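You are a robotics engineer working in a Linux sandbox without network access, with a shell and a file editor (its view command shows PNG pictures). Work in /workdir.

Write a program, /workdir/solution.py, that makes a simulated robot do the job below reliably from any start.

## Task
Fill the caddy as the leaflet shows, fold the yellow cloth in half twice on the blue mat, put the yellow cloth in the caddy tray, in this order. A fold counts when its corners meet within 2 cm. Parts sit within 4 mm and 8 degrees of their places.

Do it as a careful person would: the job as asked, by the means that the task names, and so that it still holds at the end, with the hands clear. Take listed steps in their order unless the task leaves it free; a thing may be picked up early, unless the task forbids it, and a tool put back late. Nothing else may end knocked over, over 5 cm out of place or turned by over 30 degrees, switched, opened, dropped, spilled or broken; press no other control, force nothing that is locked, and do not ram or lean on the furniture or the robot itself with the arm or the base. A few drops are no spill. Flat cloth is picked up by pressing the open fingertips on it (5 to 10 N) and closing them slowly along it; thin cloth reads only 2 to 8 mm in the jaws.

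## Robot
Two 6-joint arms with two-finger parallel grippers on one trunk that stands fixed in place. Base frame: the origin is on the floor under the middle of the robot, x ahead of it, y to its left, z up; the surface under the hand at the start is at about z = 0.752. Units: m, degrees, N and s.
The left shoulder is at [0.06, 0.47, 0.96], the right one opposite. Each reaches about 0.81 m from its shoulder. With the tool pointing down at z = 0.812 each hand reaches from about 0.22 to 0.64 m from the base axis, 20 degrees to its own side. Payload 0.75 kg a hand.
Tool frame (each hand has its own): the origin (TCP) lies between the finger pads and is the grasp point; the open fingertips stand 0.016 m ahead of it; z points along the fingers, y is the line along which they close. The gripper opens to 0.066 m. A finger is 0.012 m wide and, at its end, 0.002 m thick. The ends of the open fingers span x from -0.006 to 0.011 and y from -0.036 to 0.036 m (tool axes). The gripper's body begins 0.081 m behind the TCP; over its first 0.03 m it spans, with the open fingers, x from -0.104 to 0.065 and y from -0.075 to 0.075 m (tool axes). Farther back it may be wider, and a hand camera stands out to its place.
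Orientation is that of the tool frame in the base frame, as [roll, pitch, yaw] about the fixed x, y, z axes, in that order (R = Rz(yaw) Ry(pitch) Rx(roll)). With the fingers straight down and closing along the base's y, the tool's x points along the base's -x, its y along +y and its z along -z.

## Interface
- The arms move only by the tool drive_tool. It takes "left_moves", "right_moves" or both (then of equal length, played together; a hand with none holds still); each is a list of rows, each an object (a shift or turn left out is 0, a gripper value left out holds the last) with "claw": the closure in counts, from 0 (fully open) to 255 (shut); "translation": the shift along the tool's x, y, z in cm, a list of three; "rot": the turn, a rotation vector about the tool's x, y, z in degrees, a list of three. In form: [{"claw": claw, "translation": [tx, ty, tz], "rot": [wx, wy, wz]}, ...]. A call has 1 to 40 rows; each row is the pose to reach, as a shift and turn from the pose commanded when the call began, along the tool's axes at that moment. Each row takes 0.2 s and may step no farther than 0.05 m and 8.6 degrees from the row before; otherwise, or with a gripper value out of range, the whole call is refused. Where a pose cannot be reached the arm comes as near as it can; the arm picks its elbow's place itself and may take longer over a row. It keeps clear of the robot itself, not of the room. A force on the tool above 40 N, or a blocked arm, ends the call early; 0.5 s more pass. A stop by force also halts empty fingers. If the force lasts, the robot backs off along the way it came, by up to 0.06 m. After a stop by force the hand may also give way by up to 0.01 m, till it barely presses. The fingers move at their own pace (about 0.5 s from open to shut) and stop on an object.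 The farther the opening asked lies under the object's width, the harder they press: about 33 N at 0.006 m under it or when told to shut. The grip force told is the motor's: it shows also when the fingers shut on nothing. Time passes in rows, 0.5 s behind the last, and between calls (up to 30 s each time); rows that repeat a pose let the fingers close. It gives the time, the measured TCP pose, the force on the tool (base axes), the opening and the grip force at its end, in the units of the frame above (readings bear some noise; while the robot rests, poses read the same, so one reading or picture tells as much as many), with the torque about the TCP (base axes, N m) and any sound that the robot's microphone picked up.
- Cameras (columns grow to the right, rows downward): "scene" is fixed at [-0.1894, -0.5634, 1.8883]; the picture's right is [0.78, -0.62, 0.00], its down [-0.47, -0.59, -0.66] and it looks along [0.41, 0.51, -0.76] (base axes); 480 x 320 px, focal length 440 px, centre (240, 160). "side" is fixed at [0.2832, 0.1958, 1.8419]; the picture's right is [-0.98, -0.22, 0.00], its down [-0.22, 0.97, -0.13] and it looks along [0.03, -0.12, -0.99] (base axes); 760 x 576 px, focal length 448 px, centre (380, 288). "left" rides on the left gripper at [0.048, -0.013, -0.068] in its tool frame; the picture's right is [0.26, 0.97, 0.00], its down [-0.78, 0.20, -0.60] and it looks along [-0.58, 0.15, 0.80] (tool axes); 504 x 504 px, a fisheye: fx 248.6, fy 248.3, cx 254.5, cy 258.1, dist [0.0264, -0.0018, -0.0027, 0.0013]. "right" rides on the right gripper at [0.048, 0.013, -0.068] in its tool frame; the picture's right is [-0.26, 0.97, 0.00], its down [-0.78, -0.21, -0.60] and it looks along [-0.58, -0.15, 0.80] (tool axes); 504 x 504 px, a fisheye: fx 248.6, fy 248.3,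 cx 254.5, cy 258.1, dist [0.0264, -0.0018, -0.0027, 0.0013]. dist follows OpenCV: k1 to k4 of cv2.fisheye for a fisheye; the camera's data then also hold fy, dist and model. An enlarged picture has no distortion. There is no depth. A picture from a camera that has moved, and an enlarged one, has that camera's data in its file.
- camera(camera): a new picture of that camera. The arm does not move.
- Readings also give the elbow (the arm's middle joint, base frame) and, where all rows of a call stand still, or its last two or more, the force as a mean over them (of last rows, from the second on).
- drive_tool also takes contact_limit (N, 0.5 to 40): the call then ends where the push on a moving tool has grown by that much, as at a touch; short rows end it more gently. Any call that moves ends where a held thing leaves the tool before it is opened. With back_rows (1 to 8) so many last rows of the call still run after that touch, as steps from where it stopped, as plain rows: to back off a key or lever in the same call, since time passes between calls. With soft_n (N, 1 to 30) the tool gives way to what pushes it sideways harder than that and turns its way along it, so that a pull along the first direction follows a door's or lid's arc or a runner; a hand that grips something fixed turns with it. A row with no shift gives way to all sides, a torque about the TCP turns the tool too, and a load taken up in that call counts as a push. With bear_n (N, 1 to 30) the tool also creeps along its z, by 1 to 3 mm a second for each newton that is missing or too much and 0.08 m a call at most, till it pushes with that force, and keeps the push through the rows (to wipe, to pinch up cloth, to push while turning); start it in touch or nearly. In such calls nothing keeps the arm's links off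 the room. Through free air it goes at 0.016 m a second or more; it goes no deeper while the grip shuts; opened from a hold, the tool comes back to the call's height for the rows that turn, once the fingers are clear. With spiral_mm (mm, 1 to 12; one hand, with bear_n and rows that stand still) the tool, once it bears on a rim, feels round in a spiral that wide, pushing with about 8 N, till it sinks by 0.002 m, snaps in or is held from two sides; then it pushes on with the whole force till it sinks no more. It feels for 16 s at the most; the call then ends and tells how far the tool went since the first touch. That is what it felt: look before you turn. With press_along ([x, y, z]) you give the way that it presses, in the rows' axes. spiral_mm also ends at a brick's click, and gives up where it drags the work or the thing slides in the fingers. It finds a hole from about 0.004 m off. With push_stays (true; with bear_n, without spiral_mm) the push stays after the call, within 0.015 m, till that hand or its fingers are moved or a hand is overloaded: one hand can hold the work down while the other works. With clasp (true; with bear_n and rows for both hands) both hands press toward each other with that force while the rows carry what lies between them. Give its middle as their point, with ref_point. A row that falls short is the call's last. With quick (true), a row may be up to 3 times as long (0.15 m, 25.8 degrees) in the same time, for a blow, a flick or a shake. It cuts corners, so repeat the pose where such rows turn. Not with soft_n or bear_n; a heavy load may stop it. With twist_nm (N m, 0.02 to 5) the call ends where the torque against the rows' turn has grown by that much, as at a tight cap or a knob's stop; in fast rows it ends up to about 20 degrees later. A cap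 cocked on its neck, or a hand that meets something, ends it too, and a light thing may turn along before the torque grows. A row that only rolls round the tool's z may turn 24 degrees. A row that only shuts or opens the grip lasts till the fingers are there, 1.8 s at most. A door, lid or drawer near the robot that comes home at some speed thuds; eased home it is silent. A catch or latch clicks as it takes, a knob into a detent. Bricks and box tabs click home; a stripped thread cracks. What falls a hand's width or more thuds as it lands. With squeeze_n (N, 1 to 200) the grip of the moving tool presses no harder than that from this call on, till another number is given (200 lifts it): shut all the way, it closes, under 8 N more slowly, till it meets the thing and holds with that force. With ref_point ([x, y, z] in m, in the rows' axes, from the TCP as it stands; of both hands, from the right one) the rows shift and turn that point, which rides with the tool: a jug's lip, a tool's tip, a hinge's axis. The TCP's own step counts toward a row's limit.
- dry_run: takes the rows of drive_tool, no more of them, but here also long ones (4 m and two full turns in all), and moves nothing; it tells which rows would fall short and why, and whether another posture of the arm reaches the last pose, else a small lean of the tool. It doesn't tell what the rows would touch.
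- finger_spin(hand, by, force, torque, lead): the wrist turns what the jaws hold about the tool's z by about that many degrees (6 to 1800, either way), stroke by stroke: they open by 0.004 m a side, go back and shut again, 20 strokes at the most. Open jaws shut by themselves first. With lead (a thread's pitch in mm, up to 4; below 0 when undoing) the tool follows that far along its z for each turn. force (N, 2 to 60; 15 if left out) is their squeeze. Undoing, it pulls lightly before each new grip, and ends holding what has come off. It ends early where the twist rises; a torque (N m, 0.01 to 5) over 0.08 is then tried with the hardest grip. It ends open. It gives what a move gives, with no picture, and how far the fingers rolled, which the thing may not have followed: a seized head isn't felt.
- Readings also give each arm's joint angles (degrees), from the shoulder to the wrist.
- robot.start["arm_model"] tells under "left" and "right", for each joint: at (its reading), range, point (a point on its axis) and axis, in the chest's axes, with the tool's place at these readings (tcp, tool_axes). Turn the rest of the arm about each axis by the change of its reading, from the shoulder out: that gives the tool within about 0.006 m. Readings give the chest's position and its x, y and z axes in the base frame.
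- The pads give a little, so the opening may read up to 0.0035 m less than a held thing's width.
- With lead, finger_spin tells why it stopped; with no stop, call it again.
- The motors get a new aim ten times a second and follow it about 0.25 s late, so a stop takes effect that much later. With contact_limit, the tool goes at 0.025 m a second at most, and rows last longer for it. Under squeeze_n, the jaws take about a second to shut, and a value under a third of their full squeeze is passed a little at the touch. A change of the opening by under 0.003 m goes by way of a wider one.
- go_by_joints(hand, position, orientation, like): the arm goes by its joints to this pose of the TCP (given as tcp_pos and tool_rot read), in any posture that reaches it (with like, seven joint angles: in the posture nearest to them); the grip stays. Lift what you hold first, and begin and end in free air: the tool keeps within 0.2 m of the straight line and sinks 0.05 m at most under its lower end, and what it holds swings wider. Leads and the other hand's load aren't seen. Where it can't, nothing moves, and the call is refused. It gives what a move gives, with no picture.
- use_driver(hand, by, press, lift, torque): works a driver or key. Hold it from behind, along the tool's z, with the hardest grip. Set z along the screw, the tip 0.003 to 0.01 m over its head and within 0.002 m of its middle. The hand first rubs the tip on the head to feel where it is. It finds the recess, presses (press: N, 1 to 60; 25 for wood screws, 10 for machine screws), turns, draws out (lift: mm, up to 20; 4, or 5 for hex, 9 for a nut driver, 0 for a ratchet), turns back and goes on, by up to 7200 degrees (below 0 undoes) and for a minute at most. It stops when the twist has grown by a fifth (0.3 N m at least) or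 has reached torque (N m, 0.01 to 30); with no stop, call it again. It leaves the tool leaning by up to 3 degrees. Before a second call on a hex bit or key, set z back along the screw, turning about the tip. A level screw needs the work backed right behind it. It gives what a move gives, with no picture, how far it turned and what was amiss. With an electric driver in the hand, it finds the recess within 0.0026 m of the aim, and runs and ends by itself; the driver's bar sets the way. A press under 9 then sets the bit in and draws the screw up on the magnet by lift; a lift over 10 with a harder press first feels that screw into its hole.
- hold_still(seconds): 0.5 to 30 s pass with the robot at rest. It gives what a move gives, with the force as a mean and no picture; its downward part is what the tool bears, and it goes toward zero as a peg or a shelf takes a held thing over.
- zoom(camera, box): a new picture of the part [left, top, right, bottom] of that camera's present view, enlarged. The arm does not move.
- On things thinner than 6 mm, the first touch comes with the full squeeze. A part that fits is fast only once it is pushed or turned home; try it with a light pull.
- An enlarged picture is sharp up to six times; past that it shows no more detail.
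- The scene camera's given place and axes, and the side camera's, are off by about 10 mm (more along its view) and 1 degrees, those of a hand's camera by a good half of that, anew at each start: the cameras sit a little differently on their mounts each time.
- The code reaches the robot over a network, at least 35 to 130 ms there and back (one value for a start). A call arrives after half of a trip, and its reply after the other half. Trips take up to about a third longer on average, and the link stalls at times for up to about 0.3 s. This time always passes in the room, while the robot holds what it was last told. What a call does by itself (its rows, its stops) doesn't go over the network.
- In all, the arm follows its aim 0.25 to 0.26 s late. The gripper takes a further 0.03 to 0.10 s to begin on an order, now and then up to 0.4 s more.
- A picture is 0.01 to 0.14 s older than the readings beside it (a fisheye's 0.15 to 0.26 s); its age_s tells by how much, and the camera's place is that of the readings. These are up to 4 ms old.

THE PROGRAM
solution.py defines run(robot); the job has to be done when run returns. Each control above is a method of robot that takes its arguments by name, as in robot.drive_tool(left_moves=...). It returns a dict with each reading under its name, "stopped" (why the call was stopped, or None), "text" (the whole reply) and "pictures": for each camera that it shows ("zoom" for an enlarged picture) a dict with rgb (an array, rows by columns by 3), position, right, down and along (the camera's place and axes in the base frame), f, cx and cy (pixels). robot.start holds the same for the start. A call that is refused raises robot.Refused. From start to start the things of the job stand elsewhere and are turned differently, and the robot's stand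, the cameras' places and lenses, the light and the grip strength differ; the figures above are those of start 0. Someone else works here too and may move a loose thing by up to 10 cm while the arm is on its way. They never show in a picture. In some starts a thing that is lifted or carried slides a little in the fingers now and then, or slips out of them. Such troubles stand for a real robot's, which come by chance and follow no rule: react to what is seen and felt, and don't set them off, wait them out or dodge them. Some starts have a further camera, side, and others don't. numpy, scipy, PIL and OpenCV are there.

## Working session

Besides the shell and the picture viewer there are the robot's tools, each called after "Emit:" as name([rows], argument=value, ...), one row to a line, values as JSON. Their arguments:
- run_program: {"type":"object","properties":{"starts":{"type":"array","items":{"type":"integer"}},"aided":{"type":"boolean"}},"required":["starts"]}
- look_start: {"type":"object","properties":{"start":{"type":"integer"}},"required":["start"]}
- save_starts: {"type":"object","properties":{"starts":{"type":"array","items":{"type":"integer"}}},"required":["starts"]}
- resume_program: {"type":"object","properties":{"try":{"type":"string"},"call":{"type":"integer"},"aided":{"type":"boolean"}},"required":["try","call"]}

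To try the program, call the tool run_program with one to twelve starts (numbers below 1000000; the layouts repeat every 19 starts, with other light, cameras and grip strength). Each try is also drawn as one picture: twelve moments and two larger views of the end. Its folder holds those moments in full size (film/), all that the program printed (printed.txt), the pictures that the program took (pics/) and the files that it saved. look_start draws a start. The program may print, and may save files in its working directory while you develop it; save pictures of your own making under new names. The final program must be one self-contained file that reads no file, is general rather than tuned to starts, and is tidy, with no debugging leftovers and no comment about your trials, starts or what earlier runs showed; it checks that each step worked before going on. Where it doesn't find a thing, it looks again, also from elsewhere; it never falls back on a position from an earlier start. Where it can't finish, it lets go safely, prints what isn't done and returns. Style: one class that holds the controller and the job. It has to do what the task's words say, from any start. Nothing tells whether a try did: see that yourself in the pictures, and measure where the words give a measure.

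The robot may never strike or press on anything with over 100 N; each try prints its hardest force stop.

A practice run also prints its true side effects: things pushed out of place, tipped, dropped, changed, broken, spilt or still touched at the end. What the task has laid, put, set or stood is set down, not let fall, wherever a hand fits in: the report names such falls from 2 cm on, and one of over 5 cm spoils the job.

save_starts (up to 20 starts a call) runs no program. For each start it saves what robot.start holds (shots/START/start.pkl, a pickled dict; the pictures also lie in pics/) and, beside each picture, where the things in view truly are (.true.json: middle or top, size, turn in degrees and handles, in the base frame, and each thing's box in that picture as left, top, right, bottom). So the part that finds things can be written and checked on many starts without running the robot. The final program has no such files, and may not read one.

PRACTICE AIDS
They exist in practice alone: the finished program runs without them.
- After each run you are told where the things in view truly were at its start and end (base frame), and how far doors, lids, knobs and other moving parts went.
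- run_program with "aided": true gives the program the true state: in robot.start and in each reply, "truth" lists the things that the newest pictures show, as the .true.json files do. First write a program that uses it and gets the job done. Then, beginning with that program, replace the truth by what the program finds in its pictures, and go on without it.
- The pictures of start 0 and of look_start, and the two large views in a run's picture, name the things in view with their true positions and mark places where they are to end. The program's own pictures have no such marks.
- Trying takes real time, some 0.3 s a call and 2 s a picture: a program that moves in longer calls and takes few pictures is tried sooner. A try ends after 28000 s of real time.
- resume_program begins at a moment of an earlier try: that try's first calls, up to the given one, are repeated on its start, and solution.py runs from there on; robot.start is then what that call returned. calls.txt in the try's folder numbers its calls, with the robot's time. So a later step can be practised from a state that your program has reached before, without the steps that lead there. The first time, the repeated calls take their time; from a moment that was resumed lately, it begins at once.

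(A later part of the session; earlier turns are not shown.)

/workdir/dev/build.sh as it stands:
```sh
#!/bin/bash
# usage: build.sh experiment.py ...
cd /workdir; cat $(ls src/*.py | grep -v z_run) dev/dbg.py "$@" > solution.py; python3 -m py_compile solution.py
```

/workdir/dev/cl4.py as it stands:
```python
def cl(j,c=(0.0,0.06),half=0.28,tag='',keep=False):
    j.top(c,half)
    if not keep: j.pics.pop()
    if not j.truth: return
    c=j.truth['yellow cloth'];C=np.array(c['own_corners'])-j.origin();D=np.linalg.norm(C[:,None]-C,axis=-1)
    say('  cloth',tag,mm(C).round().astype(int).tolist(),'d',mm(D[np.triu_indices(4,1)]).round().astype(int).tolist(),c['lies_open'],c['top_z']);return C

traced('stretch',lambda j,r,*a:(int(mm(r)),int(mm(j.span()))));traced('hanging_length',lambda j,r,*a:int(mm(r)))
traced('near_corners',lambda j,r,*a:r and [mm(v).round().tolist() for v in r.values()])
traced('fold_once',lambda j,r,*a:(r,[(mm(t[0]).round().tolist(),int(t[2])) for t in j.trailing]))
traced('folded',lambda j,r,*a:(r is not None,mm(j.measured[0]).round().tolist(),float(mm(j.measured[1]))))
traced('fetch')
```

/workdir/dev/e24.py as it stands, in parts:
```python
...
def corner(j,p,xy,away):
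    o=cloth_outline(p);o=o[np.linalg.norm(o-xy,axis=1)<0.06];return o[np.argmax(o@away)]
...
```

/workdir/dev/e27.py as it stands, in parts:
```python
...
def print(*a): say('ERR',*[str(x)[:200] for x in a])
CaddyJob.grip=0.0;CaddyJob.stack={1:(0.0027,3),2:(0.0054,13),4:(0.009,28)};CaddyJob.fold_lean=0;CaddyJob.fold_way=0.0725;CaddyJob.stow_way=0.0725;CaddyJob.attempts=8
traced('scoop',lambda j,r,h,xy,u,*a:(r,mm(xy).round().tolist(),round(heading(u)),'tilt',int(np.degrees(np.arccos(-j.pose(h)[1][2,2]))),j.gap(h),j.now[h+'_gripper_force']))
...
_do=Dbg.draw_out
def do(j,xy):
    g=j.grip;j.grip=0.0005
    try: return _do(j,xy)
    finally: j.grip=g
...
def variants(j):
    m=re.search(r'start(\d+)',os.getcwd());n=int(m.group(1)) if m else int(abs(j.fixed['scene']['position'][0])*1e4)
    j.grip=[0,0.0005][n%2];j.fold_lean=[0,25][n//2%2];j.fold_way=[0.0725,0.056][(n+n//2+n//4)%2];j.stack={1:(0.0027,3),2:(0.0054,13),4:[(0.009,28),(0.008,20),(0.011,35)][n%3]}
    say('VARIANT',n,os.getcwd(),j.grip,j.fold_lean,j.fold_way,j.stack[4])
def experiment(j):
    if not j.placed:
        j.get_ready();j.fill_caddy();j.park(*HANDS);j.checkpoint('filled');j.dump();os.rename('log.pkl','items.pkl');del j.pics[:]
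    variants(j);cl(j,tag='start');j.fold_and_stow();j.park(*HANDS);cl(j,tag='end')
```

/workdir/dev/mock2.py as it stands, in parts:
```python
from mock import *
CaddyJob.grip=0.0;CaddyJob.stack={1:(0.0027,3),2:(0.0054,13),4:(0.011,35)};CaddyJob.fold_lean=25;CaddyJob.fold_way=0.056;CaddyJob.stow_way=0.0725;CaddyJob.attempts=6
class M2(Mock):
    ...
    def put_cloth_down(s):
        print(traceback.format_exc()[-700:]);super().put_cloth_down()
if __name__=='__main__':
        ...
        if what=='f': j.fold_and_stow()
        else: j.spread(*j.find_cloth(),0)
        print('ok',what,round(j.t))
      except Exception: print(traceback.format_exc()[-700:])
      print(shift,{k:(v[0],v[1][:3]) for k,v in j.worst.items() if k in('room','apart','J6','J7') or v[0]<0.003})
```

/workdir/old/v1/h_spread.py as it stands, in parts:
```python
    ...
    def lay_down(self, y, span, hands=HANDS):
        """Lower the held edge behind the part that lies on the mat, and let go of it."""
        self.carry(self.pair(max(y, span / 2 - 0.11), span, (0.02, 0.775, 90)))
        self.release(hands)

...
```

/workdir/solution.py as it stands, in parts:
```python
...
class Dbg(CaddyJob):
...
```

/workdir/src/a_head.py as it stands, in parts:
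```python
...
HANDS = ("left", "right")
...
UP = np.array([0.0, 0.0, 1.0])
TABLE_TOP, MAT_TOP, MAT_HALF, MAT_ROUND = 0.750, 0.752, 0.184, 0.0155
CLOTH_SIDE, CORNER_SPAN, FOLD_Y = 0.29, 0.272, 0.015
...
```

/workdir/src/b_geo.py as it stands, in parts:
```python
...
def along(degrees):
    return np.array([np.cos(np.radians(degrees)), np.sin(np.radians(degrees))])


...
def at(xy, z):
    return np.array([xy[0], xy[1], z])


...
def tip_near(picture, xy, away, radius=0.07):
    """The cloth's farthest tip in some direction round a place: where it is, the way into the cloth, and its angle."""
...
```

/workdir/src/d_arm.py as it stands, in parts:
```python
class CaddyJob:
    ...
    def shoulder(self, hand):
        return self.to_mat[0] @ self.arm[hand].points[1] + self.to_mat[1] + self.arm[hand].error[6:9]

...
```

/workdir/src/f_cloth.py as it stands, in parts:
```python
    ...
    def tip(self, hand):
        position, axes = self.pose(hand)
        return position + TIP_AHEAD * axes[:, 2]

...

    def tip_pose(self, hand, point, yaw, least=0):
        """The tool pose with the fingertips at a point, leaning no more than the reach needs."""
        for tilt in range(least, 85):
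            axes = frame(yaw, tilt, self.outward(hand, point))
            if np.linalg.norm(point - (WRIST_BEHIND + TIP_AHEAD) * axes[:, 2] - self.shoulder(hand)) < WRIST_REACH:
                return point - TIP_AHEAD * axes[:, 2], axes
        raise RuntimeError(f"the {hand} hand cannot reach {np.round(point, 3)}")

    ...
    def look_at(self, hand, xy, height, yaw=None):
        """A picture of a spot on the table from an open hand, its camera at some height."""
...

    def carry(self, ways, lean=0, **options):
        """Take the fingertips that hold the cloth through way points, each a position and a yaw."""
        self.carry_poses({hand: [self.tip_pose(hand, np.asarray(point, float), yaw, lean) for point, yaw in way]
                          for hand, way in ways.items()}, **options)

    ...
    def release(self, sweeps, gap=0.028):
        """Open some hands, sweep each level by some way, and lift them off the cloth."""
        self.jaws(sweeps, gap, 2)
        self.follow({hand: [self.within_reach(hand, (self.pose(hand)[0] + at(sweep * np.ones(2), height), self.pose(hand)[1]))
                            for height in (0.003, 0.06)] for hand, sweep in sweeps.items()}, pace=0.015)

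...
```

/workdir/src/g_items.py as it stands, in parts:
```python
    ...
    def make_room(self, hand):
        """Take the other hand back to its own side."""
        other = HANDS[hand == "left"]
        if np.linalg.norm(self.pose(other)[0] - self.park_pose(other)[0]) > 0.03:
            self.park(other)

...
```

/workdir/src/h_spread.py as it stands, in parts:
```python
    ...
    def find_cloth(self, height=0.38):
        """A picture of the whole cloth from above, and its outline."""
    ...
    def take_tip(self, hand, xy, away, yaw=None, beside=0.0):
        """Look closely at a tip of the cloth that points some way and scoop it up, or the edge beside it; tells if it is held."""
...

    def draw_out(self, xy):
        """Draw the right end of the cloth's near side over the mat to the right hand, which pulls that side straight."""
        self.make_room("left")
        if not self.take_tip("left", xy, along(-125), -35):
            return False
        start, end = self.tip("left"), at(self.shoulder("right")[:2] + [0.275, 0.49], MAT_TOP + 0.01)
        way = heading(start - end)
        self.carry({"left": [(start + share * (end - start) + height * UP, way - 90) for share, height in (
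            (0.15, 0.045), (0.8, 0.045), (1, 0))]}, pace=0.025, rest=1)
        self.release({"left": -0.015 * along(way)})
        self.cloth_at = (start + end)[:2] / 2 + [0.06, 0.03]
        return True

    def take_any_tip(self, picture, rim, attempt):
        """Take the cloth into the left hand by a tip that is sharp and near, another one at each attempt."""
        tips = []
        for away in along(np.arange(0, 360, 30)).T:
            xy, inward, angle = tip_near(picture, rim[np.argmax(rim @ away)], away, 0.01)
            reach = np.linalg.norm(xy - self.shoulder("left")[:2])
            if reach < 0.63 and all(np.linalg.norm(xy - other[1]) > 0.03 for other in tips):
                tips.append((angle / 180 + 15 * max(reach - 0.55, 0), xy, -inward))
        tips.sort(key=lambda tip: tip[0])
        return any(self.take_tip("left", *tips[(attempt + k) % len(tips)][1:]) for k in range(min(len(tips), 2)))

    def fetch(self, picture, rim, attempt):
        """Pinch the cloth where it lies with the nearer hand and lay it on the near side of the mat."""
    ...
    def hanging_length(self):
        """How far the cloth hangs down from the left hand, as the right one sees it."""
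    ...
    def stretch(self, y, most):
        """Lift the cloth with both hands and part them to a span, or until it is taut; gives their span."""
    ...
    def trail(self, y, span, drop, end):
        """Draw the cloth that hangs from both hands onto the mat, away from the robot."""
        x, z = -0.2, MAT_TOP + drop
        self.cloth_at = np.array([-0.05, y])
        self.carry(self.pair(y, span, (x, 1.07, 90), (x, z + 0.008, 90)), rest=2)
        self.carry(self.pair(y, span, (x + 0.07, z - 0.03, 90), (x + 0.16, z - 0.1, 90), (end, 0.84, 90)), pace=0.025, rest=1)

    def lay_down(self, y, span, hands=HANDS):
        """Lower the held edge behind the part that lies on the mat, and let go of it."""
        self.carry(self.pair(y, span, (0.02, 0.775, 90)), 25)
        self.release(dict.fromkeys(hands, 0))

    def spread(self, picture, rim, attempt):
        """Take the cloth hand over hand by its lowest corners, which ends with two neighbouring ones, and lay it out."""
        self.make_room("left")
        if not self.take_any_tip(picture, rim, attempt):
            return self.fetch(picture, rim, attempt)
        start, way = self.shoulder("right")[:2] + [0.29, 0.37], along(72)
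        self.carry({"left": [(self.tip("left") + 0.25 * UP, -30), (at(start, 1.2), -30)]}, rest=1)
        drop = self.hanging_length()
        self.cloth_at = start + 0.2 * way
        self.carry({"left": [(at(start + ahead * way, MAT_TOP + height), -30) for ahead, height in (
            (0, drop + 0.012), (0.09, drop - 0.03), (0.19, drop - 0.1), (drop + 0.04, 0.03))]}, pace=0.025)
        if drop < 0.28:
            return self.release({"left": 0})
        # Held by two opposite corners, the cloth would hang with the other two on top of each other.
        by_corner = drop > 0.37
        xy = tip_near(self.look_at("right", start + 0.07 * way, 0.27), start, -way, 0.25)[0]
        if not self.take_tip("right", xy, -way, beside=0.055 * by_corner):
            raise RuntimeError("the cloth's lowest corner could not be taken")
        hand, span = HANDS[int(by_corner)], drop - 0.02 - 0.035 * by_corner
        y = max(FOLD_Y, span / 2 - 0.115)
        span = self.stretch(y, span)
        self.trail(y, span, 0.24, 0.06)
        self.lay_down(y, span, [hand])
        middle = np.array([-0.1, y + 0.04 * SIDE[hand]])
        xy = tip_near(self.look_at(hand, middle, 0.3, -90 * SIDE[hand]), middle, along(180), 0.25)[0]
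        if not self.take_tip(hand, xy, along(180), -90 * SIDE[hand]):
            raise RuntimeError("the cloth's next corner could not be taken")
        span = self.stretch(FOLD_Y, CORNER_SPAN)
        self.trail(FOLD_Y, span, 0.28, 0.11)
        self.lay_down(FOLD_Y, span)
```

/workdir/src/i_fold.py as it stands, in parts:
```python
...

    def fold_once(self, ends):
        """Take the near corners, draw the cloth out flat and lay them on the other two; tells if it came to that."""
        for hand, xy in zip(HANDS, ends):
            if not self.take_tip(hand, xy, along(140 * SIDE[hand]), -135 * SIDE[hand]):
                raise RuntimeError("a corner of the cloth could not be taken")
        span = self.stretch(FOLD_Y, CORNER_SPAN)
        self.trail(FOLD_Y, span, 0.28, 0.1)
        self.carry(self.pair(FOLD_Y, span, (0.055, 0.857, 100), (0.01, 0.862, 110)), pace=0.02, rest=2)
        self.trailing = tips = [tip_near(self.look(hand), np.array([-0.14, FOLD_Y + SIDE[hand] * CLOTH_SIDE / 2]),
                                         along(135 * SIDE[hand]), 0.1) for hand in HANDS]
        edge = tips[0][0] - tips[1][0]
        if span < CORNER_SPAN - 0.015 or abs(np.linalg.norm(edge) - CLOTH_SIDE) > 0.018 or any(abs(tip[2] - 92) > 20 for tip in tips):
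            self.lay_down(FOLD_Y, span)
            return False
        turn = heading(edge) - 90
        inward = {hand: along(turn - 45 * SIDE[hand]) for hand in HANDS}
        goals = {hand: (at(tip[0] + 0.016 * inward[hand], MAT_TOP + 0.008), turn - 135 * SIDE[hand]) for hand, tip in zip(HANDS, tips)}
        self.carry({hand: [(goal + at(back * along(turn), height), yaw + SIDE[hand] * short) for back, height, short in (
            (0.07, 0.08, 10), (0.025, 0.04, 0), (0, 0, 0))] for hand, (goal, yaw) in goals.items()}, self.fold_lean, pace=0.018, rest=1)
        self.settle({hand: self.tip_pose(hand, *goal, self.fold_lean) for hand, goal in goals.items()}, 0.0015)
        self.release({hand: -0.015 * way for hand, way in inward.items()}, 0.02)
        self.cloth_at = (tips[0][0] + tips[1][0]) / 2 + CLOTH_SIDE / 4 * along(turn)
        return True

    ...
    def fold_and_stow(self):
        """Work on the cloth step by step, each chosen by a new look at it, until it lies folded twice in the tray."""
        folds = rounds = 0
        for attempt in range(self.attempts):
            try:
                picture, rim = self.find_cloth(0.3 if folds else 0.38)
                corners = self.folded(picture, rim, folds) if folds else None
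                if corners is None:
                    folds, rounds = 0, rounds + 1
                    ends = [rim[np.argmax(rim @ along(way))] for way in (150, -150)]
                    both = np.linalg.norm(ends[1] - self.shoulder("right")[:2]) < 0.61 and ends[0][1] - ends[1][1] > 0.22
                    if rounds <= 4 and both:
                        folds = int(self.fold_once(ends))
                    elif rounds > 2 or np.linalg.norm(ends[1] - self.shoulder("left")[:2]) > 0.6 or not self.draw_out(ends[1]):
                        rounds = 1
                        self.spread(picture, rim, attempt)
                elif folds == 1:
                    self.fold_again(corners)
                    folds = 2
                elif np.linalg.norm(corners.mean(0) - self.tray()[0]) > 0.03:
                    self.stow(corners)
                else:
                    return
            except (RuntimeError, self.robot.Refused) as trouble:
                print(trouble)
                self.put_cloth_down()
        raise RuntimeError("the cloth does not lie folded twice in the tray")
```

```bash
cd /workdir; cat > dev/ed.py <<'E'
def sub(f,a,b,n=1):
    s=open('/workdir/'+f).read();assert s.count(a)>=1,(f,a);open('/workdir/'+f,'w').write(s.replace(a,b) if n==0 else s.replace(a,b,n))
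def between(f,a,b,new):
    s=open('/workdir/'+f).read();i=s.index(a);k=s.index(b,i) if b else len(s);open('/workdir/'+f,'w').write(s[:i]+new+s[k:])
E
cd dev; python3 - <<'E'
from ed import *
f='src/h_spread.py'
between(f,'    def draw_out','    def take_any_tip','''    def draw_out(self, xy, away, goal):
        """Draw a tip of the cloth low over the table to a goal with the left hand, which pulls the edges behind it straight."""
        self.make_room("left")
        if not self.take_tip("left", xy, away, -60):
            raise RuntimeError("a tip of the cloth could not be taken")
        start, end = self.tip("left"), at(goal, MAT_TOP + 0.01)
        inward = 55 if goal[1] < 0.05 else -30
        self.carry({"left": [(start + share * (end - start) + height * UP, inward - 90) for share, height in (
            (0.15, 0.045), (0.8, 0.045), (1, 0))]}, pace=0.025, rest=1)
        self.release({"left": -0.015 * along(inward)})
        self.cloth_at = goal + 0.2 * along(inward)

    def near_right(self):
        """A place on the mat where both hands can take a corner."""
        return self.shoulder("right")[:2] + [0.275, 0.49]

''')
sub(f,'''    def lay_down(self, y, span, hands=HANDS):''','''    def lay_down(self, y, span):''')
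sub(f,'''(0.02, 0.775, 90)), 25)
        self.release(dict.fromkeys(hands, 0))''','''(0.02, 0.775, 90)))
        self.release(dict.fromkeys(HANDS, 0))''')
between(f,'    def spread',None,'''    def spread(self, picture, rim, attempt):
        """Take the cloth hand over hand by its lowest corners; gives the places of two neighbouring ones, or None."""
        self.make_room("left")
        if not self.take_any_tip(picture, rim, attempt):
            return self.fetch(picture, rim, attempt)
        start, way = self.shoulder("right")[:2] + [0.29, 0.37], along(72)
        self.carry({"left": [(self.tip("left") + 0.25 * UP, -30), (at(start, 1.2), -30)]}, rest=1)
        drop = self.hanging_length()
        self.cloth_at = start + 0.2 * way
        self.carry({"left": [(at(start + ahead * way, MAT_TOP + height), -30) for ahead, height in (
            (0, drop + 0.012), (0.09, drop - 0.03), (0.19, drop - 0.1), (drop + 0.04, 0.03))]}, pace=0.025)
        if drop < 0.28:
            return self.release({"left": 0})
        # Held by two opposite corners, the cloth would hang with the other two on top of each other.
        by_corner = drop > 0.37
        xy = tip_near(self.look_at("right", start + 0.07 * way, 0.27), start, -way, 0.25)[0]
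        if not self.take_tip("right", xy, -way, beside=0.055 * by_corner):
            raise RuntimeError("the cloth's lowest corner could not be taken")
        span = drop - 0.025 - 0.035 * by_corner
        y = max(FOLD_Y, span / 2 - 0.115)
        span = self.stretch(y, span)
        self.trail(y, span, 0.24, 0.06)
        self.lay_down(y, span)
        rim = self.find_cloth()[1]
        goal = self.near_right() if by_corner else np.array([-0.15, 0.13])
        self.draw_out(rim[np.argmin(rim[:, 0])], along(180), goal)
        rim = self.find_cloth()[1]
        return [rim[np.argmax(rim @ along(way))] for way in ((105, -135) if by_corner else (150, -100))]
''')
f='src/i_fold.py'
sub(f,''', self.fold_lean, pace=0.018''',''', pace=0.018''')
sub(f,'''*goal, self.fold_lean)''','''*goal)''')
sub(f,'''{hand: -0.015 * way for hand, way in inward.items()}, 0.02)''','''{hand: -self.fold_sweep * way for hand, way in inward.items()})''')
between(f,'                    folds, rounds = 0, rounds + 1','                elif folds == 1:','''                    folds, rounds = 0, rounds + 1
                    ends = [rim[np.argmax(rim @ along(way))] for way in (150, -150)]
                    reach = {hand: np.linalg.norm(ends[1] - self.shoulder(hand)[:2]) for hand in HANDS}
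                    apart = reach["right"] < 0.61 and ends[0][1] - ends[1][1] > 0.22
                    if rounds <= 2 and not apart and reach["left"] < 0.6:
                        self.draw_out(ends[1], along(-125), self.near_right())
                        continue
                    if rounds > 4 or not apart:
                        rounds, ends = 2, self.spread(picture, rim, attempt)
                    if ends and self.fold_once(ends):
                        folds, rounds = 1, 2
''')
f='src/f_cloth.py'
sub(f,'''    def carry(self, ways, lean=0, **options):''','''    def carry(self, ways, **options):''')
sub(f,''', yaw, lean) for point''',''', yaw) for point''')
sub(f,'''point, yaw, least=0):''','''point, yaw):''')
sub(f,'''range(least, 85)''','''range(85)''')
sub('dev/e27.py','CaddyJob.fold_lean=0','CaddyJob.fold_sweep=0')
sub('dev/e27.py','j.fold_lean=[0,25]','j.fold_sweep=[0,0.015]')
sub('dev/e27.py','j.grip,j.fold_lean','j.grip,j.fold_sweep')
sub('dev/e27.py','def do(j,xy):','def do(j,*a):');sub('dev/e27.py','_do(j,xy)','_do(j,*a)')
sub('dev/mock2.py','CaddyJob.fold_lean=25','CaddyJob.fold_sweep=0.015')
between('dev/mock2.py','    def draw_out','    def fold_once','''    def draw_out(s,xy,away,goal):
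        super().draw_out(xy,away,goal);w=55 if goal[1]<0.05 else -30;B=goal-0.016*along(w);s.poly=B+np.array([[0,0],0.29*along(w-22),0.4*along(w),0.29*along(w+18)]) if xy[1]>0.2 or w>0 else np.array([B,B+0.29*along(-56),[0.1,0.0],[0.04,0.2]])
    def low(s,k,v):
        if v<s.worst.get(k,(9e9,))[0]: s.worst[k]=(round(float(v),3),'.'.join(dict.fromkeys(f.name for f in traceback.extract_stack()[2:-1] if f.name not in('drive','play','follow','follow_apart','carry_poses','<genexpr>'))))
''')
sub('dev/mock2.py','print(traceback.format_exc()[-700:]);super','print("  in",[f.name for f in traceback.extract_tb(sys.exc_info()[2])][:5]);super')
sub('dev/mock2.py','except Exception: print(traceback.format_exc()[-700:])','except Exception as e: print("FAIL",e,[f.name for f in traceback.extract_tb(sys.exc_info()[2])][:6])')
sub('dev/mock2.py','else: j.spread(*j.find_cloth(),0)','else: j.fold_once(j.spread(*j.find_cloth(),0))')
sub('dev/mock2.py',"{k:(v[0],v[1][:3]) for k,v in j.worst.items() if k in('room','apart','J6','J7') or v[0]<0.003}","{k:v for k,v in j.worst.items() if v[0]<dict(room=0.004,apart=0.02,J6=12,J7=25).get(k,0.003)}")
E
cd ..; python3 dev/mock2.py
```

```text
ok f 118
(0, 0) {'room': (0.001, 'stow.take_side.scoop'), 'apart': (0.009, 'fold_once.carry')}
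ok s 135
(0, 0) {'apart': (0.009, 'fold_once.carry')}
ok f 119
(0, 0.05) {'apart': (0.01, 'fold_once.carry')}
ok s 131
(0, 0.05) {'room': (0.003, 'lay_down.carry'), 'apart': (0.01, 'fold_once.carry')}
ok f 118
(-0.05, -0.05) {'room': (0.001, 'stow.take_side.scoop'), 'apart': (0.01, 'fold_once.carry')}
FAIL the hands would meet ['<module>', 'fold_once', 'fold_once', 'stretch', 'carry', 'carry_poses']
(-0.05, -0.05) {'apart': (0.018, 'look_at.travel')}
ok f 119
(-0.05, 0.05) {'apart': (0.01, 'fold_once.carry')}
ok s 132
(-0.05, 0.05) {'apart': (0.01, 'fold_once.carry')}
```

```bash
cd /workdir; cat >> dev/e27.py <<'E'
_fc=Dbg.find_cloth
def fc(j,*a):
    j.t0=getattr(j,'t0',j.now['time_s'])
    if j.now['time_s']-j.t0>340 and not (a and a[0]<0.35): raise TimeoutError
    return _fc(j,*a)
Dbg.find_cloth=fc
E
dev/build.sh dev/cl4.py dev/e27.py; python3 -c "exec(open('solution.py').read())"; rm -f out.txt
```

```text
Traceback (most recent call last):
  File "<string>", line 1, in <module>
    exec(open('solution.py').read())
    ~~~~^^^^^^^^^^^^^^^^^^^^^^^^^^^^
  File "<string>", line 1665, in <module>
  File "<string>", line 1635, in traced
AttributeError: type object 'CaddyJob' has no attribute 'near_corners'
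```

Emit:
run_program(starts=[114,115,117,118,119,120,121,123,124,125,126,132], aided=true)

```text
start 114: the program crashed; ended at 0 s after 0 calls; force stops 0; side effects: none; picture: runs/035_start114/film.png
truly, at the start (base frame, m): screen mist bottle middle [0.328, 0.282, 0.806], turned -40.0 degrees; dusting brush middle [0.457, 0.287, 0.796], turned 64.0 degrees; swab box middle [0.379, 0.444, 0.79], turned 41.0 degrees; lens pen middle [0.291, 0.385, 0.796], turned -103.0 degrees; dropper bottle middle [0.282, 0.342, 0.793], turned -98.0 degrees; yellow cloth middle [0.582, 0.351, 0.767], its own corners [[0.47, 0.416, 0.751], [0.478, 0.311, 0.751], [0.663, 0.248, 0.751], [0.667, 0.454, 0.751]], 38% lying open; blue mat top [0.47, 0.04, 0.752], turned -90.0 degrees; caddy tray top [0.405, -0.27, 0.754], turned -90.0 degrees; cleaning caddy middle [0.433, -0.27, 0.767], turned -90.0 degrees
truly, at the end (base frame, m): screen mist bottle middle [0.328, 0.282, 0.806], turned -40.0 degrees; dusting brush middle [0.457, 0.287, 0.796], turned 64.0 degrees; swab box middle [0.379, 0.444, 0.79], turned 41.0 degrees; lens pen middle [0.291, 0.385, 0.796], turned -103.0 degrees; dropper bottle middle [0.282, 0.342, 0.793], turned -98.0 degrees; yellow cloth middle [0.582, 0.351, 0.767], its own corners [[0.47, 0.416, 0.751], [0.478, 0.311, 0.751], [0.663, 0.248, 0.751], [0.667, 0.454, 0.751]], 38% lying open; blue mat top [0.47, 0.04, 0.752], turned -90.0 degrees; caddy tray top [0.405, -0.27, 0.754], turned -90.0 degrees; cleaning caddy middle [0.433, -0.27, 0.767], turned -90.0 degrees
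Traceback (most recent call last):
  File "solution.py", line 1665, in <module>
    traced('near_corners',lambda j,r,*a:r and [mm(v).round().tolist() for v in r.values()])
    ~~~~~~^^^^^^^^^^^^^^^^^^^^^^^^^^^^^^^^^^^^^^^^^^^^^^^^^^^^^^^^^^^^^^^^^^^^^^^^^^^^^^^^^
  File "solution.py", line 1635, in traced
    base=getattr(CaddyJob,name)
AttributeError: type object 'CaddyJob' has no attribute 'near_corners'

start 115: the program crashed; ended at 0 s after 0 calls; force stops 0; side effects: none; picture: runs/035_start115/film.png
truly, at the start (base frame, m): screen mist bottle middle [0.451, 0.296, 0.806], turned -11.0 degrees; dusting brush middle [0.399, 0.148, 0.798], turned -103.0 degrees; swab box middle [0.361, 0.344, 0.79], turned 110.0 degrees; lens pen middle [0.292, 0.3, 0.796], turned -77.0 degrees; dropper bottle middle [0.359, 0.263, 0.793], turned -81.0 degrees; yellow cloth middle [0.555, 0.356, 0.767], its own corners [[0.454, 0.421, 0.751], [0.464, 0.313, 0.751], [0.621, 0.26, 0.751], [0.624, 0.382, 0.805]], 30% lying open; blue mat top [0.47, 0.04, 0.752], turned -90.0 degrees; caddy tray top [0.405, -0.27, 0.754], turned -90.0 degrees; cleaning caddy middle [0.433, -0.27, 0.767], turned -90.0 degrees
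truly, at the end (base frame, m): screen mist bottle middle [0.451, 0.296, 0.806], turned -11.0 degrees; dusting brush middle [0.399, 0.148, 0.798], turned -103.0 degrees; swab box middle [0.361, 0.344, 0.79], turned 110.0 degrees; lens pen middle [0.292, 0.3, 0.796], turned -77.0 degrees; dropper bottle middle [0.359, 0.263, 0.793], turned -81.0 degrees; yellow cloth middle [0.555, 0.356, 0.767], its own corners [[0.454, 0.421, 0.751], [0.464, 0.313, 0.751], [0.621, 0.26, 0.751], [0.624, 0.382, 0.805]], 30% lying open; blue mat top [0.47, 0.04, 0.752], turned -90.0 degrees; caddy tray top [0.405, -0.27, 0.754], turned -90.0 degrees; cleaning caddy middle [0.433, -0.27, 0.767], turned -90.0 degrees
Traceback (most recent call last):
  File "solution.py", line 1665, in <module>
    traced('near_corners',lambda j,r,*a:r and [mm(v).round().tolist() for v in r.values()])
    ~~~~~~^^^^^^^^^^^^^^^^^^^^^^^^^^^^^^^^^^^^^^^^^^^^^^^^^^^^^^^^^^^^^^^^^^^^^^^^^^^^^^^^^
  File "solution.py", line 1635, in traced
    base=getattr(CaddyJob,name)
AttributeError: type object 'CaddyJob' has no attribute 'near_corners'

start 117: the program crashed; ended at 0 s after 0 calls; force stops 0; side effects: none; picture: runs/035_start117/film.png
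truly, at the start (base frame, m): screen mist bottle middle [0.319, 0.275, 0.806], turned 108.0 degrees; dusting brush middle [0.279, 0.461, 0.796], turned -12.0 degrees; swab box middle [0.307, 0.341, 0.79], turned 126.0 degrees; lens pen middle [0.364, 0.424, 0.796], turned -70.0 degrees; dropper bottle middle [0.374, 0.321, 0.793], turned -69.0 degrees; yellow cloth middle [0.585, 0.385, 0.767], its own corners [[0.476, 0.425, 0.757], [0.505, 0.346, 0.751], [0.647, 0.308, 0.751], [0.627, 0.471, 0.769]], 32% lying open; blue mat top [0.47, 0.04, 0.752], turned -90.0 degrees; caddy tray top [0.405, -0.27, 0.754], turned -90.0 degrees; cleaning caddy middle [0.433, -0.27, 0.767], turned -90.0 degrees
truly, at the end (base frame, m): screen mist bottle middle [0.319, 0.275, 0.806], turned 108.0 degrees; dusting brush middle [0.279, 0.461, 0.796], turned -12.0 degrees; swab box middle [0.307, 0.341, 0.79], turned 126.0 degrees; lens pen middle [0.364, 0.424, 0.796], turned -70.0 degrees; dropper bottle middle [0.374, 0.321, 0.793], turned -69.0 degrees; yellow cloth middle [0.585, 0.385, 0.767], its own corners [[0.476, 0.425, 0.757], [0.505, 0.346, 0.751], [0.647, 0.308, 0.751], [0.627, 0.471, 0.769]], 32% lying open; blue mat top [0.47, 0.04, 0.752], turned -90.0 degrees; caddy tray top [0.405, -0.27, 0.754], turned -90.0 degrees; cleaning caddy middle [0.433, -0.27, 0.767], turned -90.0 degrees
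Traceback (most recent call last):
  File "solution.py", line 1665, in <module>
    traced('near_corners',lambda j,r,*a:r and [mm(v).round().tolist() for v in r.values()])
    ~~~~~~^^^^^^^^^^^^^^^^^^^^^^^^^^^^^^^^^^^^^^^^^^^^^^^^^^^^^^^^^^^^^^^^^^^^^^^^^^^^^^^^^
  File "solution.py", line 1635, in traced
    base=getattr(CaddyJob,name)
AttributeError: type object 'CaddyJob' has no attribute 'near_corners'

start 118: the program crashed; ended at 0 s after 0 calls; force stops 0; side effects: none; picture: runs/035_start118/film.png
truly, at the start (base frame, m): screen mist bottle middle [0.397, 0.139, 0.808], turned -129.0 degrees; dusting brush middle [0.408, 0.43, 0.796], turned 9.0 degrees; swab box middle [0.342, 0.28, 0.79], turned -170.0 degrees; lens pen middle [0.348, 0.427, 0.796], turned -99.0 degrees; dropper bottle middle [0.309, 0.351, 0.793], turned 77.0 degrees; yellow cloth middle [0.568, 0.377, 0.768], its own corners [[0.455, 0.386, 0.757], [0.493, 0.346, 0.751], [0.641, 0.327, 0.751], [0.588, 0.479, 0.774]], 28% lying open; blue mat top [0.47, 0.04, 0.752], turned -90.0 degrees; caddy tray top [0.405, -0.27, 0.754], turned -90.0 degrees; cleaning caddy middle [0.433, -0.27, 0.767], turned -90.0 degrees
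truly, at the end (base frame, m): screen mist bottle middle [0.397, 0.139, 0.808], turned -129.0 degrees; dusting brush middle [0.408, 0.43, 0.796], turned 9.0 degrees; swab box middle [0.342, 0.28, 0.79], turned -170.0 degrees; lens pen middle [0.348, 0.427, 0.796], turned -99.0 degrees; dropper bottle middle [0.309, 0.351, 0.793], turned 77.0 degrees; yellow cloth middle [0.568, 0.377, 0.768], its own corners [[0.455, 0.386, 0.757], [0.493, 0.346, 0.751], [0.641, 0.327, 0.751], [0.588, 0.479, 0.774]], 28% lying open; blue mat top [0.47, 0.04, 0.752], turned -90.0 degrees; caddy tray top [0.405, -0.27, 0.754], turned -90.0 degrees; cleaning caddy middle [0.433, -0.27, 0.767], turned -90.0 degrees
Traceback (most recent call last):
  File "solution.py", line 1665, in <module>
    traced('near_corners',lambda j,r,*a:r and [mm(v).round().tolist() for v in r.values()])
    ~~~~~~^^^^^^^^^^^^^^^^^^^^^^^^^^^^^^^^^^^^^^^^^^^^^^^^^^^^^^^^^^^^^^^^^^^^^^^^^^^^^^^^^
  File "solution.py", line 1635, in traced
    base=getattr(CaddyJob,name)
AttributeError: type object 'CaddyJob' has no attribute 'near_corners'

start 119: the program crashed; ended at 0 s after 0 calls; force stops 0; side effects: none; picture: runs/035_start119/film.png
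truly, at the start (base frame, m): screen mist bottle middle [0.352, 0.346, 0.806], turned 40.0 degrees; dusting brush middle [0.432, 0.201, 0.798], turned 20.0 degrees; swab box middle [0.32, 0.443, 0.79], turned 56.0 degrees; lens pen middle [0.459, 0.452, 0.796], turned -94.0 degrees; dropper bottle middle [0.412, 0.281, 0.793], turned 120.0 degrees; yellow cloth middle [0.546, 0.358, 0.771], its own corners [[0.448, 0.422, 0.761], [0.464, 0.307, 0.751], [0.607, 0.245, 0.751], [0.543, 0.381, 0.806]], 27% lying open; blue mat top [0.47, 0.04, 0.752], turned -90.0 degrees; caddy tray top [0.405, -0.27, 0.754], turned -90.0 degrees; cleaning caddy middle [0.433, -0.27, 0.767], turned -90.0 degrees
truly, at the end (base frame, m): screen mist bottle middle [0.352, 0.346, 0.806], turned 40.0 degrees; dusting brush middle [0.432, 0.201, 0.798], turned 20.0 degrees; swab box middle [0.32, 0.443, 0.79], turned 56.0 degrees; lens pen middle [0.459, 0.452, 0.796], turned -94.0 degrees; dropper bottle middle [0.412, 0.281, 0.793], turned 120.0 degrees; yellow cloth middle [0.546, 0.358, 0.771], its own corners [[0.448, 0.422, 0.761], [0.464, 0.307, 0.751], [0.607, 0.245, 0.751], [0.543, 0.381, 0.806]], 27% lying open; blue mat top [0.47, 0.04, 0.752], turned -90.0 degrees; caddy tray top [0.405, -0.27, 0.754], turned -90.0 degrees; cleaning caddy middle [0.433, -0.27, 0.767], turned -90.0 degrees
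Traceback (most recent call last):
  File "solution.py", line 1665, in <module>
    traced('near_corners',lambda j,r,*a:r and [mm(v).round().tolist() for v in r.values()])
    ~~~~~~^^^^^^^^^^^^^^^^^^^^^^^^^^^^^^^^^^^^^^^^^^^^^^^^^^^^^^^^^^^^^^^^^^^^^^^^^^^^^^^^^
  File "solution.py", line 1635, in traced
    base=getattr(CaddyJob,name)
AttributeError: type object 'CaddyJob' has no attribute 'near_corners'

start 120: the program crashed; ended at 0 s after 0 calls; force stops 0; side effects: none; picture: runs/035_start120/film.png
truly, at the start (base frame, m): screen mist bottle middle [0.437, 0.314, 0.806], turned 14.0 degrees; dusting brush middle [0.35, 0.344, 0.796], turned 71.0 degrees; swab box middle [0.427, 0.429, 0.79], turned -172.0 degrees; lens pen middle [0.49, 0.274, 0.796], turned -92.0 degrees; dropper bottle middle [0.278, 0.436, 0.793], turned -10.0 degrees; yellow cloth middle [0.563, 0.367, 0.765], its own corners [[0.469, 0.422, 0.751], [0.485, 0.322, 0.751], [0.628, 0.254, 0.751], [0.522, 0.437, 0.754]], 27% lying open; blue mat top [0.47, 0.04, 0.752], turned -90.0 degrees; caddy tray top [0.405, -0.27, 0.754], turned -90.0 degrees; cleaning caddy middle [0.433, -0.27, 0.767], turned -90.0 degrees
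truly, at the end (base frame, m): screen mist bottle middle [0.437, 0.314, 0.806], turned 14.0 degrees; dusting brush middle [0.35, 0.344, 0.796], turned 71.0 degrees; swab box middle [0.427, 0.429, 0.79], turned -172.0 degrees; lens pen middle [0.49, 0.274, 0.796], turned -92.0 degrees; dropper bottle middle [0.278, 0.436, 0.793], turned -10.0 degrees; yellow cloth middle [0.563, 0.367, 0.765], its own corners [[0.469, 0.422, 0.751], [0.485, 0.322, 0.751], [0.628, 0.254, 0.751], [0.522, 0.437, 0.754]], 27% lying open; blue mat top [0.47, 0.04, 0.752], turned -90.0 degrees; caddy tray top [0.405, -0.27, 0.754], turned -90.0 degrees; cleaning caddy middle [0.433, -0.27, 0.767], turned -90.0 degrees
Traceback (most recent call last):
  File "solution.py", line 1665, in <module>
    traced('near_corners',lambda j,r,*a:r and [mm(v).round().tolist() for v in r.values()])
    ~~~~~~^^^^^^^^^^^^^^^^^^^^^^^^^^^^^^^^^^^^^^^^^^^^^^^^^^^^^^^^^^^^^^^^^^^^^^^^^^^^^^^^^
  File "solution.py", line 1635, in traced
    base=getattr(CaddyJob,name)
AttributeError: type object 'CaddyJob' has no attribute 'near_corners'

start 121: the program crashed; ended at 0 s after 0 calls; force stops 0; side effects: none; picture: runs/035_start121/film.png
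truly, at the start (base frame, m): screen mist bottle middle [0.328, 0.137, 0.808], turned -43.0 degrees; dusting brush middle [0.274, 0.294, 0.796], turned -72.0 degrees; swab box middle [0.334, 0.259, 0.79], turned -111.0 degrees; lens pen middle [0.464, 0.374, 0.796], turned -89.0 degrees; dropper bottle middle [0.396, 0.298, 0.793], turned 156.0 degrees; yellow cloth middle [0.565, 0.364, 0.767], its own corners [[0.459, 0.415, 0.759], [0.502, 0.349, 0.751], [0.641, 0.293, 0.751], [0.637, 0.472, 0.751]], 27% lying open; blue mat top [0.47, 0.04, 0.752], turned -90.0 degrees; caddy tray top [0.405, -0.27, 0.754], turned -90.0 degrees; cleaning caddy middle [0.433, -0.27, 0.767], turned -90.0 degrees
truly, at the end (base frame, m): screen mist bottle middle [0.328, 0.137, 0.808], turned -43.0 degrees; dusting brush middle [0.274, 0.294, 0.796], turned -72.0 degrees; swab box middle [0.334, 0.259, 0.79], turned -111.0 degrees; lens pen middle [0.464, 0.374, 0.796], turned -89.0 degrees; dropper bottle middle [0.396, 0.298, 0.793], turned 156.0 degrees; yellow cloth middle [0.565, 0.364, 0.767], its own corners [[0.459, 0.415, 0.759], [0.502, 0.349, 0.751], [0.641, 0.293, 0.751], [0.637, 0.472, 0.751]], 27% lying open; blue mat top [0.47, 0.04, 0.752], turned -90.0 degrees; caddy tray top [0.405, -0.27, 0.754], turned -90.0 degrees; cleaning caddy middle [0.433, -0.27, 0.767], turned -90.0 degrees
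Traceback (most recent call last):
  File "solution.py", line 1665, in <module>
    traced('near_corners',lambda j,r,*a:r and [mm(v).round().tolist() for v in r.values()])
    ~~~~~~^^^^^^^^^^^^^^^^^^^^^^^^^^^^^^^^^^^^^^^^^^^^^^^^^^^^^^^^^^^^^^^^^^^^^^^^^^^^^^^^^
  File "solution.py", line 1635, in traced
    base=getattr(CaddyJob,name)
AttributeError: type object 'CaddyJob' has no attribute 'near_corners'

start 123: the program crashed; ended at 0 s after 0 calls; force stops 0; side effects: none; picture: runs/035_start123/film.png
truly, at the start (base frame, m): screen mist bottle middle [0.329, 0.314, 0.806], turned 25.0 degrees; dusting brush middle [0.288, 0.4, 0.796], turned -148.0 degrees; swab box middle [0.272, 0.264, 0.79], turned 23.0 degrees; lens pen middle [0.276, 0.343, 0.796], turned -79.0 degrees; dropper bottle middle [0.355, 0.259, 0.793], turned 159.0 degrees; yellow cloth middle [0.568, 0.346, 0.768], its own corners [[0.46, 0.405, 0.753], [0.487, 0.303, 0.751], [0.605, 0.237, 0.751], [0.634, 0.371, 0.788]], 29% lying open; blue mat top [0.47, 0.04, 0.752], turned -90.0 degrees; caddy tray top [0.405, -0.27, 0.754], turned -90.0 degrees; cleaning caddy middle [0.433, -0.27, 0.767], turned -90.0 degrees
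truly, at the end (base frame, m): screen mist bottle middle [0.329, 0.314, 0.806], turned 25.0 degrees; dusting brush middle [0.288, 0.4, 0.796], turned -148.0 degrees; swab box middle [0.272, 0.264, 0.79], turned 23.0 degrees; lens pen middle [0.276, 0.343, 0.796], turned -79.0 degrees; dropper bottle middle [0.355, 0.259, 0.793], turned 159.0 degrees; yellow cloth middle [0.568, 0.346, 0.768], its own corners [[0.46, 0.405, 0.753], [0.487, 0.303, 0.751], [0.605, 0.237, 0.751], [0.634, 0.371, 0.788]], 29% lying open; blue mat top [0.47, 0.04, 0.752], turned -90.0 degrees; caddy tray top [0.405, -0.27, 0.754], turned -90.0 degrees; cleaning caddy middle [0.433, -0.27, 0.767], turned -90.0 degrees
Traceback (most recent call last):
  File "solution.py", line 1665, in <module>
    traced('near_corners',lambda j,r,*a:r and [mm(v).round().tolist() for v in r.values()])
    ~~~~~~^^^^^^^^^^^^^^^^^^^^^^^^^^^^^^^^^^^^^^^^^^^^^^^^^^^^^^^^^^^^^^^^^^^^^^^^^^^^^^^^^
  File "solution.py", line 1635, in traced
    base=getattr(CaddyJob,name)
AttributeError: type object 'CaddyJob' has no attribute 'near_corners'

start 124: the program crashed; ended at 0 s after 0 calls; force stops 0; side effects: none; picture: runs/035_start124/film.png
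truly, at the start (base frame, m): screen mist bottle middle [0.403, 0.138, 0.808], turned -22.0 degrees; dusting brush middle [0.422, 0.327, 0.796], turned 44.0 degrees; swab box middle [0.335, 0.204, 0.792], turned -7.0 degrees; lens pen middle [0.332, 0.379, 0.796], turned -97.0 degrees; dropper bottle middle [0.283, 0.397, 0.793], turned 42.0 degrees; yellow cloth middle [0.556, 0.401, 0.768], its own corners [[0.439, 0.462, 0.751], [0.469, 0.364, 0.751], [0.645, 0.335, 0.751], [0.61, 0.493, 0.751]], 33% lying open; blue mat top [0.47, 0.09, 0.752], turned -90.0 degrees; caddy tray top [0.405, -0.22, 0.754], turned -90.0 degrees; cleaning caddy middle [0.433, -0.22, 0.767], turned -90.0 degrees
truly, at the end (base frame, m): screen mist bottle middle [0.403, 0.138, 0.808], turned -22.0 degrees; dusting brush middle [0.422, 0.327, 0.796], turned 44.0 degrees; swab box middle [0.335, 0.204, 0.792], turned -7.0 degrees; lens pen middle [0.332, 0.379, 0.796], turned -97.0 degrees; dropper bottle middle [0.283, 0.397, 0.793], turned 42.0 degrees; yellow cloth middle [0.556, 0.401, 0.768], its own corners [[0.439, 0.462, 0.751], [0.469, 0.364, 0.751], [0.645, 0.335, 0.751], [0.61, 0.493, 0.751]], 33% lying open; blue mat top [0.47, 0.09, 0.752], turned -90.0 degrees; caddy tray top [0.405, -0.22, 0.754], turned -90.0 degrees; cleaning caddy middle [0.433, -0.22, 0.767], turned -90.0 degrees
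Traceback (most recent call last):
  File "solution.py", line 1665, in <module>
    traced('near_corners',lambda j,r,*a:r and [mm(v).round().tolist() for v in r.values()])
    ~~~~~~^^^^^^^^^^^^^^^^^^^^^^^^^^^^^^^^^^^^^^^^^^^^^^^^^^^^^^^^^^^^^^^^^^^^^^^^^^^^^^^^^
  File "solution.py", line 1635, in traced
    base=getattr(CaddyJob,name)
AttributeError: type object 'CaddyJob' has no attribute 'near_corners'

start 125: the program crashed; ended at 0 s after 0 calls; force stops 0; side effects: none; picture: runs/035_start125/film.png
truly, at the start (base frame, m): screen mist bottle middle [0.392, 0.364, 0.806], turned -75.0 degrees; dusting brush middle [0.398, 0.25, 0.796], turned 111.0 degrees; swab box middle [0.37, 0.425, 0.79], turned -139.0 degrees; lens pen middle [0.278, 0.266, 0.796], turned -86.0 degrees; dropper bottle middle [0.353, 0.07, 0.795], turned -131.0 degrees; yellow cloth middle [0.51, 0.315, 0.771], its own corners [[0.427, 0.397, 0.751], [0.447, 0.278, 0.751], [0.562, 0.232, 0.751], [0.518, 0.426, 0.756]], 24% lying open; blue mat top [0.42, -0.01, 0.752], turned -90.0 degrees; caddy tray top [0.355, -0.32, 0.754], turned -90.0 degrees; cleaning caddy middle [0.383, -0.32, 0.767], turned -90.0 degrees
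truly, at the end (base frame, m): screen mist bottle middle [0.392, 0.364, 0.806], turned -75.0 degrees; dusting brush middle [0.398, 0.25, 0.796], turned 111.0 degrees; swab box middle [0.37, 0.425, 0.79], turned -139.0 degrees; lens pen middle [0.278, 0.266, 0.796], turned -86.0 degrees; dropper bottle middle [0.353, 0.07, 0.795], turned -131.0 degrees; yellow cloth middle [0.51, 0.315, 0.771], its own corners [[0.427, 0.397, 0.751], [0.447, 0.278, 0.751], [0.562, 0.232, 0.751], [0.518, 0.426, 0.756]], 24% lying open; blue mat top [0.42, -0.01, 0.752], turned -90.0 degrees; caddy tray top [0.355, -0.32, 0.754], turned -90.0 degrees; cleaning caddy middle [0.383, -0.32, 0.767], turned -90.0 degrees
Traceback (most recent call last):
  File "solution.py", line 1665, in <module>
    traced('near_corners',lambda j,r,*a:r and [mm(v).round().tolist() for v in r.values()])
    ~~~~~~^^^^^^^^^^^^^^^^^^^^^^^^^^^^^^^^^^^^^^^^^^^^^^^^^^^^^^^^^^^^^^^^^^^^^^^^^^^^^^^^^
  File "solution.py", line 1635, in traced
    base=getattr(CaddyJob,name)
AttributeError: type object 'CaddyJob' has no attribute 'near_corners'

start 126: the program crashed; ended at 0 s after 0 calls; force stops 0; side effects: none; picture: runs/035_start126/film.png
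truly, at the start (base frame, m): screen mist bottle middle [0.416, 0.317, 0.806], turned -24.0 degrees; dusting brush middle [0.297, 0.366, 0.796], turned 112.0 degrees; swab box middle [0.29, 0.263, 0.79], turned 45.0 degrees; lens pen middle [0.397, 0.414, 0.796], turned -84.0 degrees; dropper bottle middle [0.339, 0.253, 0.793], turned -88.0 degrees; yellow cloth middle [0.555, 0.346, 0.768], its own corners [[0.446, 0.407, 0.751], [0.489, 0.307, 0.751], [0.615, 0.236, 0.751], [0.535, 0.402, 0.789]], 30% lying open; blue mat top [0.47, 0.04, 0.752], turned -90.0 degrees; caddy tray top [0.405, -0.27, 0.754], turned -90.0 degrees; cleaning caddy middle [0.433, -0.27, 0.767], turned -90.0 degrees
truly, at the end (base frame, m): screen mist bottle middle [0.416, 0.317, 0.806], turned -24.0 degrees; dusting brush middle [0.297, 0.366, 0.796], turned 112.0 degrees; swab box middle [0.29, 0.263, 0.79], turned 45.0 degrees; lens pen middle [0.397, 0.414, 0.796], turned -84.0 degrees; dropper bottle middle [0.339, 0.253, 0.793], turned -88.0 degrees; yellow cloth middle [0.555, 0.346, 0.768], its own corners [[0.446, 0.407, 0.751], [0.489, 0.307, 0.751], [0.615, 0.236, 0.751], [0.535, 0.402, 0.789]], 30% lying open; blue mat top [0.47, 0.04, 0.752], turned -90.0 degrees; caddy tray top [0.405, -0.27, 0.754], turned -90.0 degrees; cleaning caddy middle [0.433, -0.27, 0.767], turned -90.0 degrees
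Traceback (most recent call last):
  File "solution.py", line 1665, in <module>
    traced('near_corners',lambda j,r,*a:r and [mm(v).round().tolist() for v in r.values()])
    ~~~~~~^^^^^^^^^^^^^^^^^^^^^^^^^^^^^^^^^^^^^^^^^^^^^^^^^^^^^^^^^^^^^^^^^^^^^^^^^^^^^^^^^
  File "solution.py", line 1635, in traced
    base=getattr(CaddyJob,name)
AttributeError: type object 'CaddyJob' has no attribute 'near_corners'

start 132: the program crashed; ended at 0 s after 0 calls; force stops 0; side effects: none; picture: runs/035_start132/film.png
truly, at the start (base frame, m): screen mist bottle middle [0.467, 0.236, 0.808], turned 46.0 degrees; dusting brush middle [0.317, 0.398, 0.796], turned 86.0 degrees; swab box middle [0.29, 0.506, 0.79], turned 117.0 degrees; lens pen middle [0.34, 0.5, 0.796], turned -83.0 degrees; dropper bottle middle [0.372, 0.375, 0.793], turned -39.0 degrees; yellow cloth middle [0.508, 0.421, 0.769], its own corners [[0.396, 0.459, 0.757], [0.432, 0.383, 0.751], [0.561, 0.335, 0.751], [0.571, 0.525, 0.751]], 34% lying open; blue mat top [0.42, 0.09, 0.752], turned -90.0 degrees; caddy tray top [0.355, -0.22, 0.754], turned -90.0 degrees; cleaning caddy middle [0.383, -0.22, 0.767], turned -90.0 degrees
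truly, at the end (base frame, m): screen mist bottle middle [0.467, 0.236, 0.808], turned 46.0 degrees; dusting brush middle [0.317, 0.398, 0.796], turned 86.0 degrees; swab box middle [0.29, 0.506, 0.79], turned 117.0 degrees; lens pen middle [0.34, 0.5, 0.796], turned -83.0 degrees; dropper bottle middle [0.372, 0.375, 0.793], turned -39.0 degrees; yellow cloth middle [0.508, 0.421, 0.769], its own corners [[0.396, 0.459, 0.757], [0.432, 0.383, 0.751], [0.561, 0.335, 0.751], [0.571, 0.525, 0.751]], 34% lying open; blue mat top [0.42, 0.09, 0.752], turned -90.0 degrees; caddy tray top [0.355, -0.22, 0.754], turned -90.0 degrees; cleaning caddy middle [0.383, -0.22, 0.767], turned -90.0 degrees
Traceback (most recent call last):
  File "solution.py", line 1665, in <module>
    traced('near_corners',lambda j,r,*a:r and [mm(v).round().tolist() for v in r.values()])
    ~~~~~~^^^^^^^^^^^^^^^^^^^^^^^^^^^^^^^^^^^^^^^^^^^^^^^^^^^^^^^^^^^^^^^^^^^^^^^^^^^^^^^^^
  File "solution.py", line 1635, in traced
    base=getattr(CaddyJob,name)
AttributeError: type object 'CaddyJob' has no attribute 'near_corners'
```

```bash
cd /workdir; rm -rf runs/035_*; cut -c1-60 dev/cl4.py; sed -i '/^traced(/d' dev/cl4.py; cat > dev/build.sh <<'E'
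#!/bin/bash
# usage: build.sh experiment.py ...
cd /workdir; cat $(ls src/*.py | grep -v z_run) dev/dbg.py "$@" > solution.py; mkdir -p /tmp/chk; cd /tmp/chk; python3 -c "import runpy;runpy.run_path('/workdir/solution.py');print('LOAD OK')"
E
dev/build.sh dev/cl4.py dev/e27.py; tail -42 solution.py | cut -c1-110 | head -16
```

```text
def cl(j,c=(0.0,0.06),half=0.28,tag='',keep=False):
    j.top(c,half)
    if not keep: j.pics.pop()
    if not j.truth: return
    c=j.truth['yellow cloth'];C=np.array(c['own_corners'])-j
    say('  cloth',tag,mm(C).round().astype(int).tolist(),'d'

traced('stretch',lambda j,r,*a:(int(mm(r)),int(mm(j.span()))
traced('near_corners',lambda j,r,*a:r and [mm(v).round().tol
traced('fold_once',lambda j,r,*a:(r,[(mm(t[0]).round().tolis
traced('folded',lambda j,r,*a:(r is not None,mm(j.measured[0
traced('fetch')
LOAD OK
    if not j.truth: return
    c=j.truth['yellow cloth'];C=np.array(c['own_corners'])-j.origin();D=np.linalg.norm(C[:,None]-C,axis=-1)
    say('  cloth',tag,mm(C).round().astype(int).tolist(),'d',mm(D[np.triu_indices(4,1)]).round().astype(int).t

import re
def print(*a): say('ERR',*[str(x)[:200] for x in a])
CaddyJob.grip=0.0;CaddyJob.stack={1:(0.0027,3),2:(0.0054,13),4:(0.009,28)};CaddyJob.fold_sweep=0;CaddyJob.fold
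traced('scoop',lambda j,r,h,xy,u,*a:(r,mm(xy).round().tolist(),round(heading(u)),'tilt',int(np.degrees(np.arcc
traced('stretch',lambda j,r,*a:(int(mm(r)),int(mm(j.span()))));traced('hanging_length',lambda j,r,*a:int(mm(r)
traced('fold_once',lambda j,r,*a:(r,[(mm(t[0]).round().tolist(),int(t[2])) for t in j.trailing]))
traced('folded',lambda j,r,*a:(r is not None,mm(j.measured[0]).round().tolist(),float(mm(j.measured[1]))))
traced('fetch')
def after(name):
    base=getattr(Dbg,name)
    def f(j,*a,**k):
        r=base(j,*a,**k);cl(j,tag=name);return r
```

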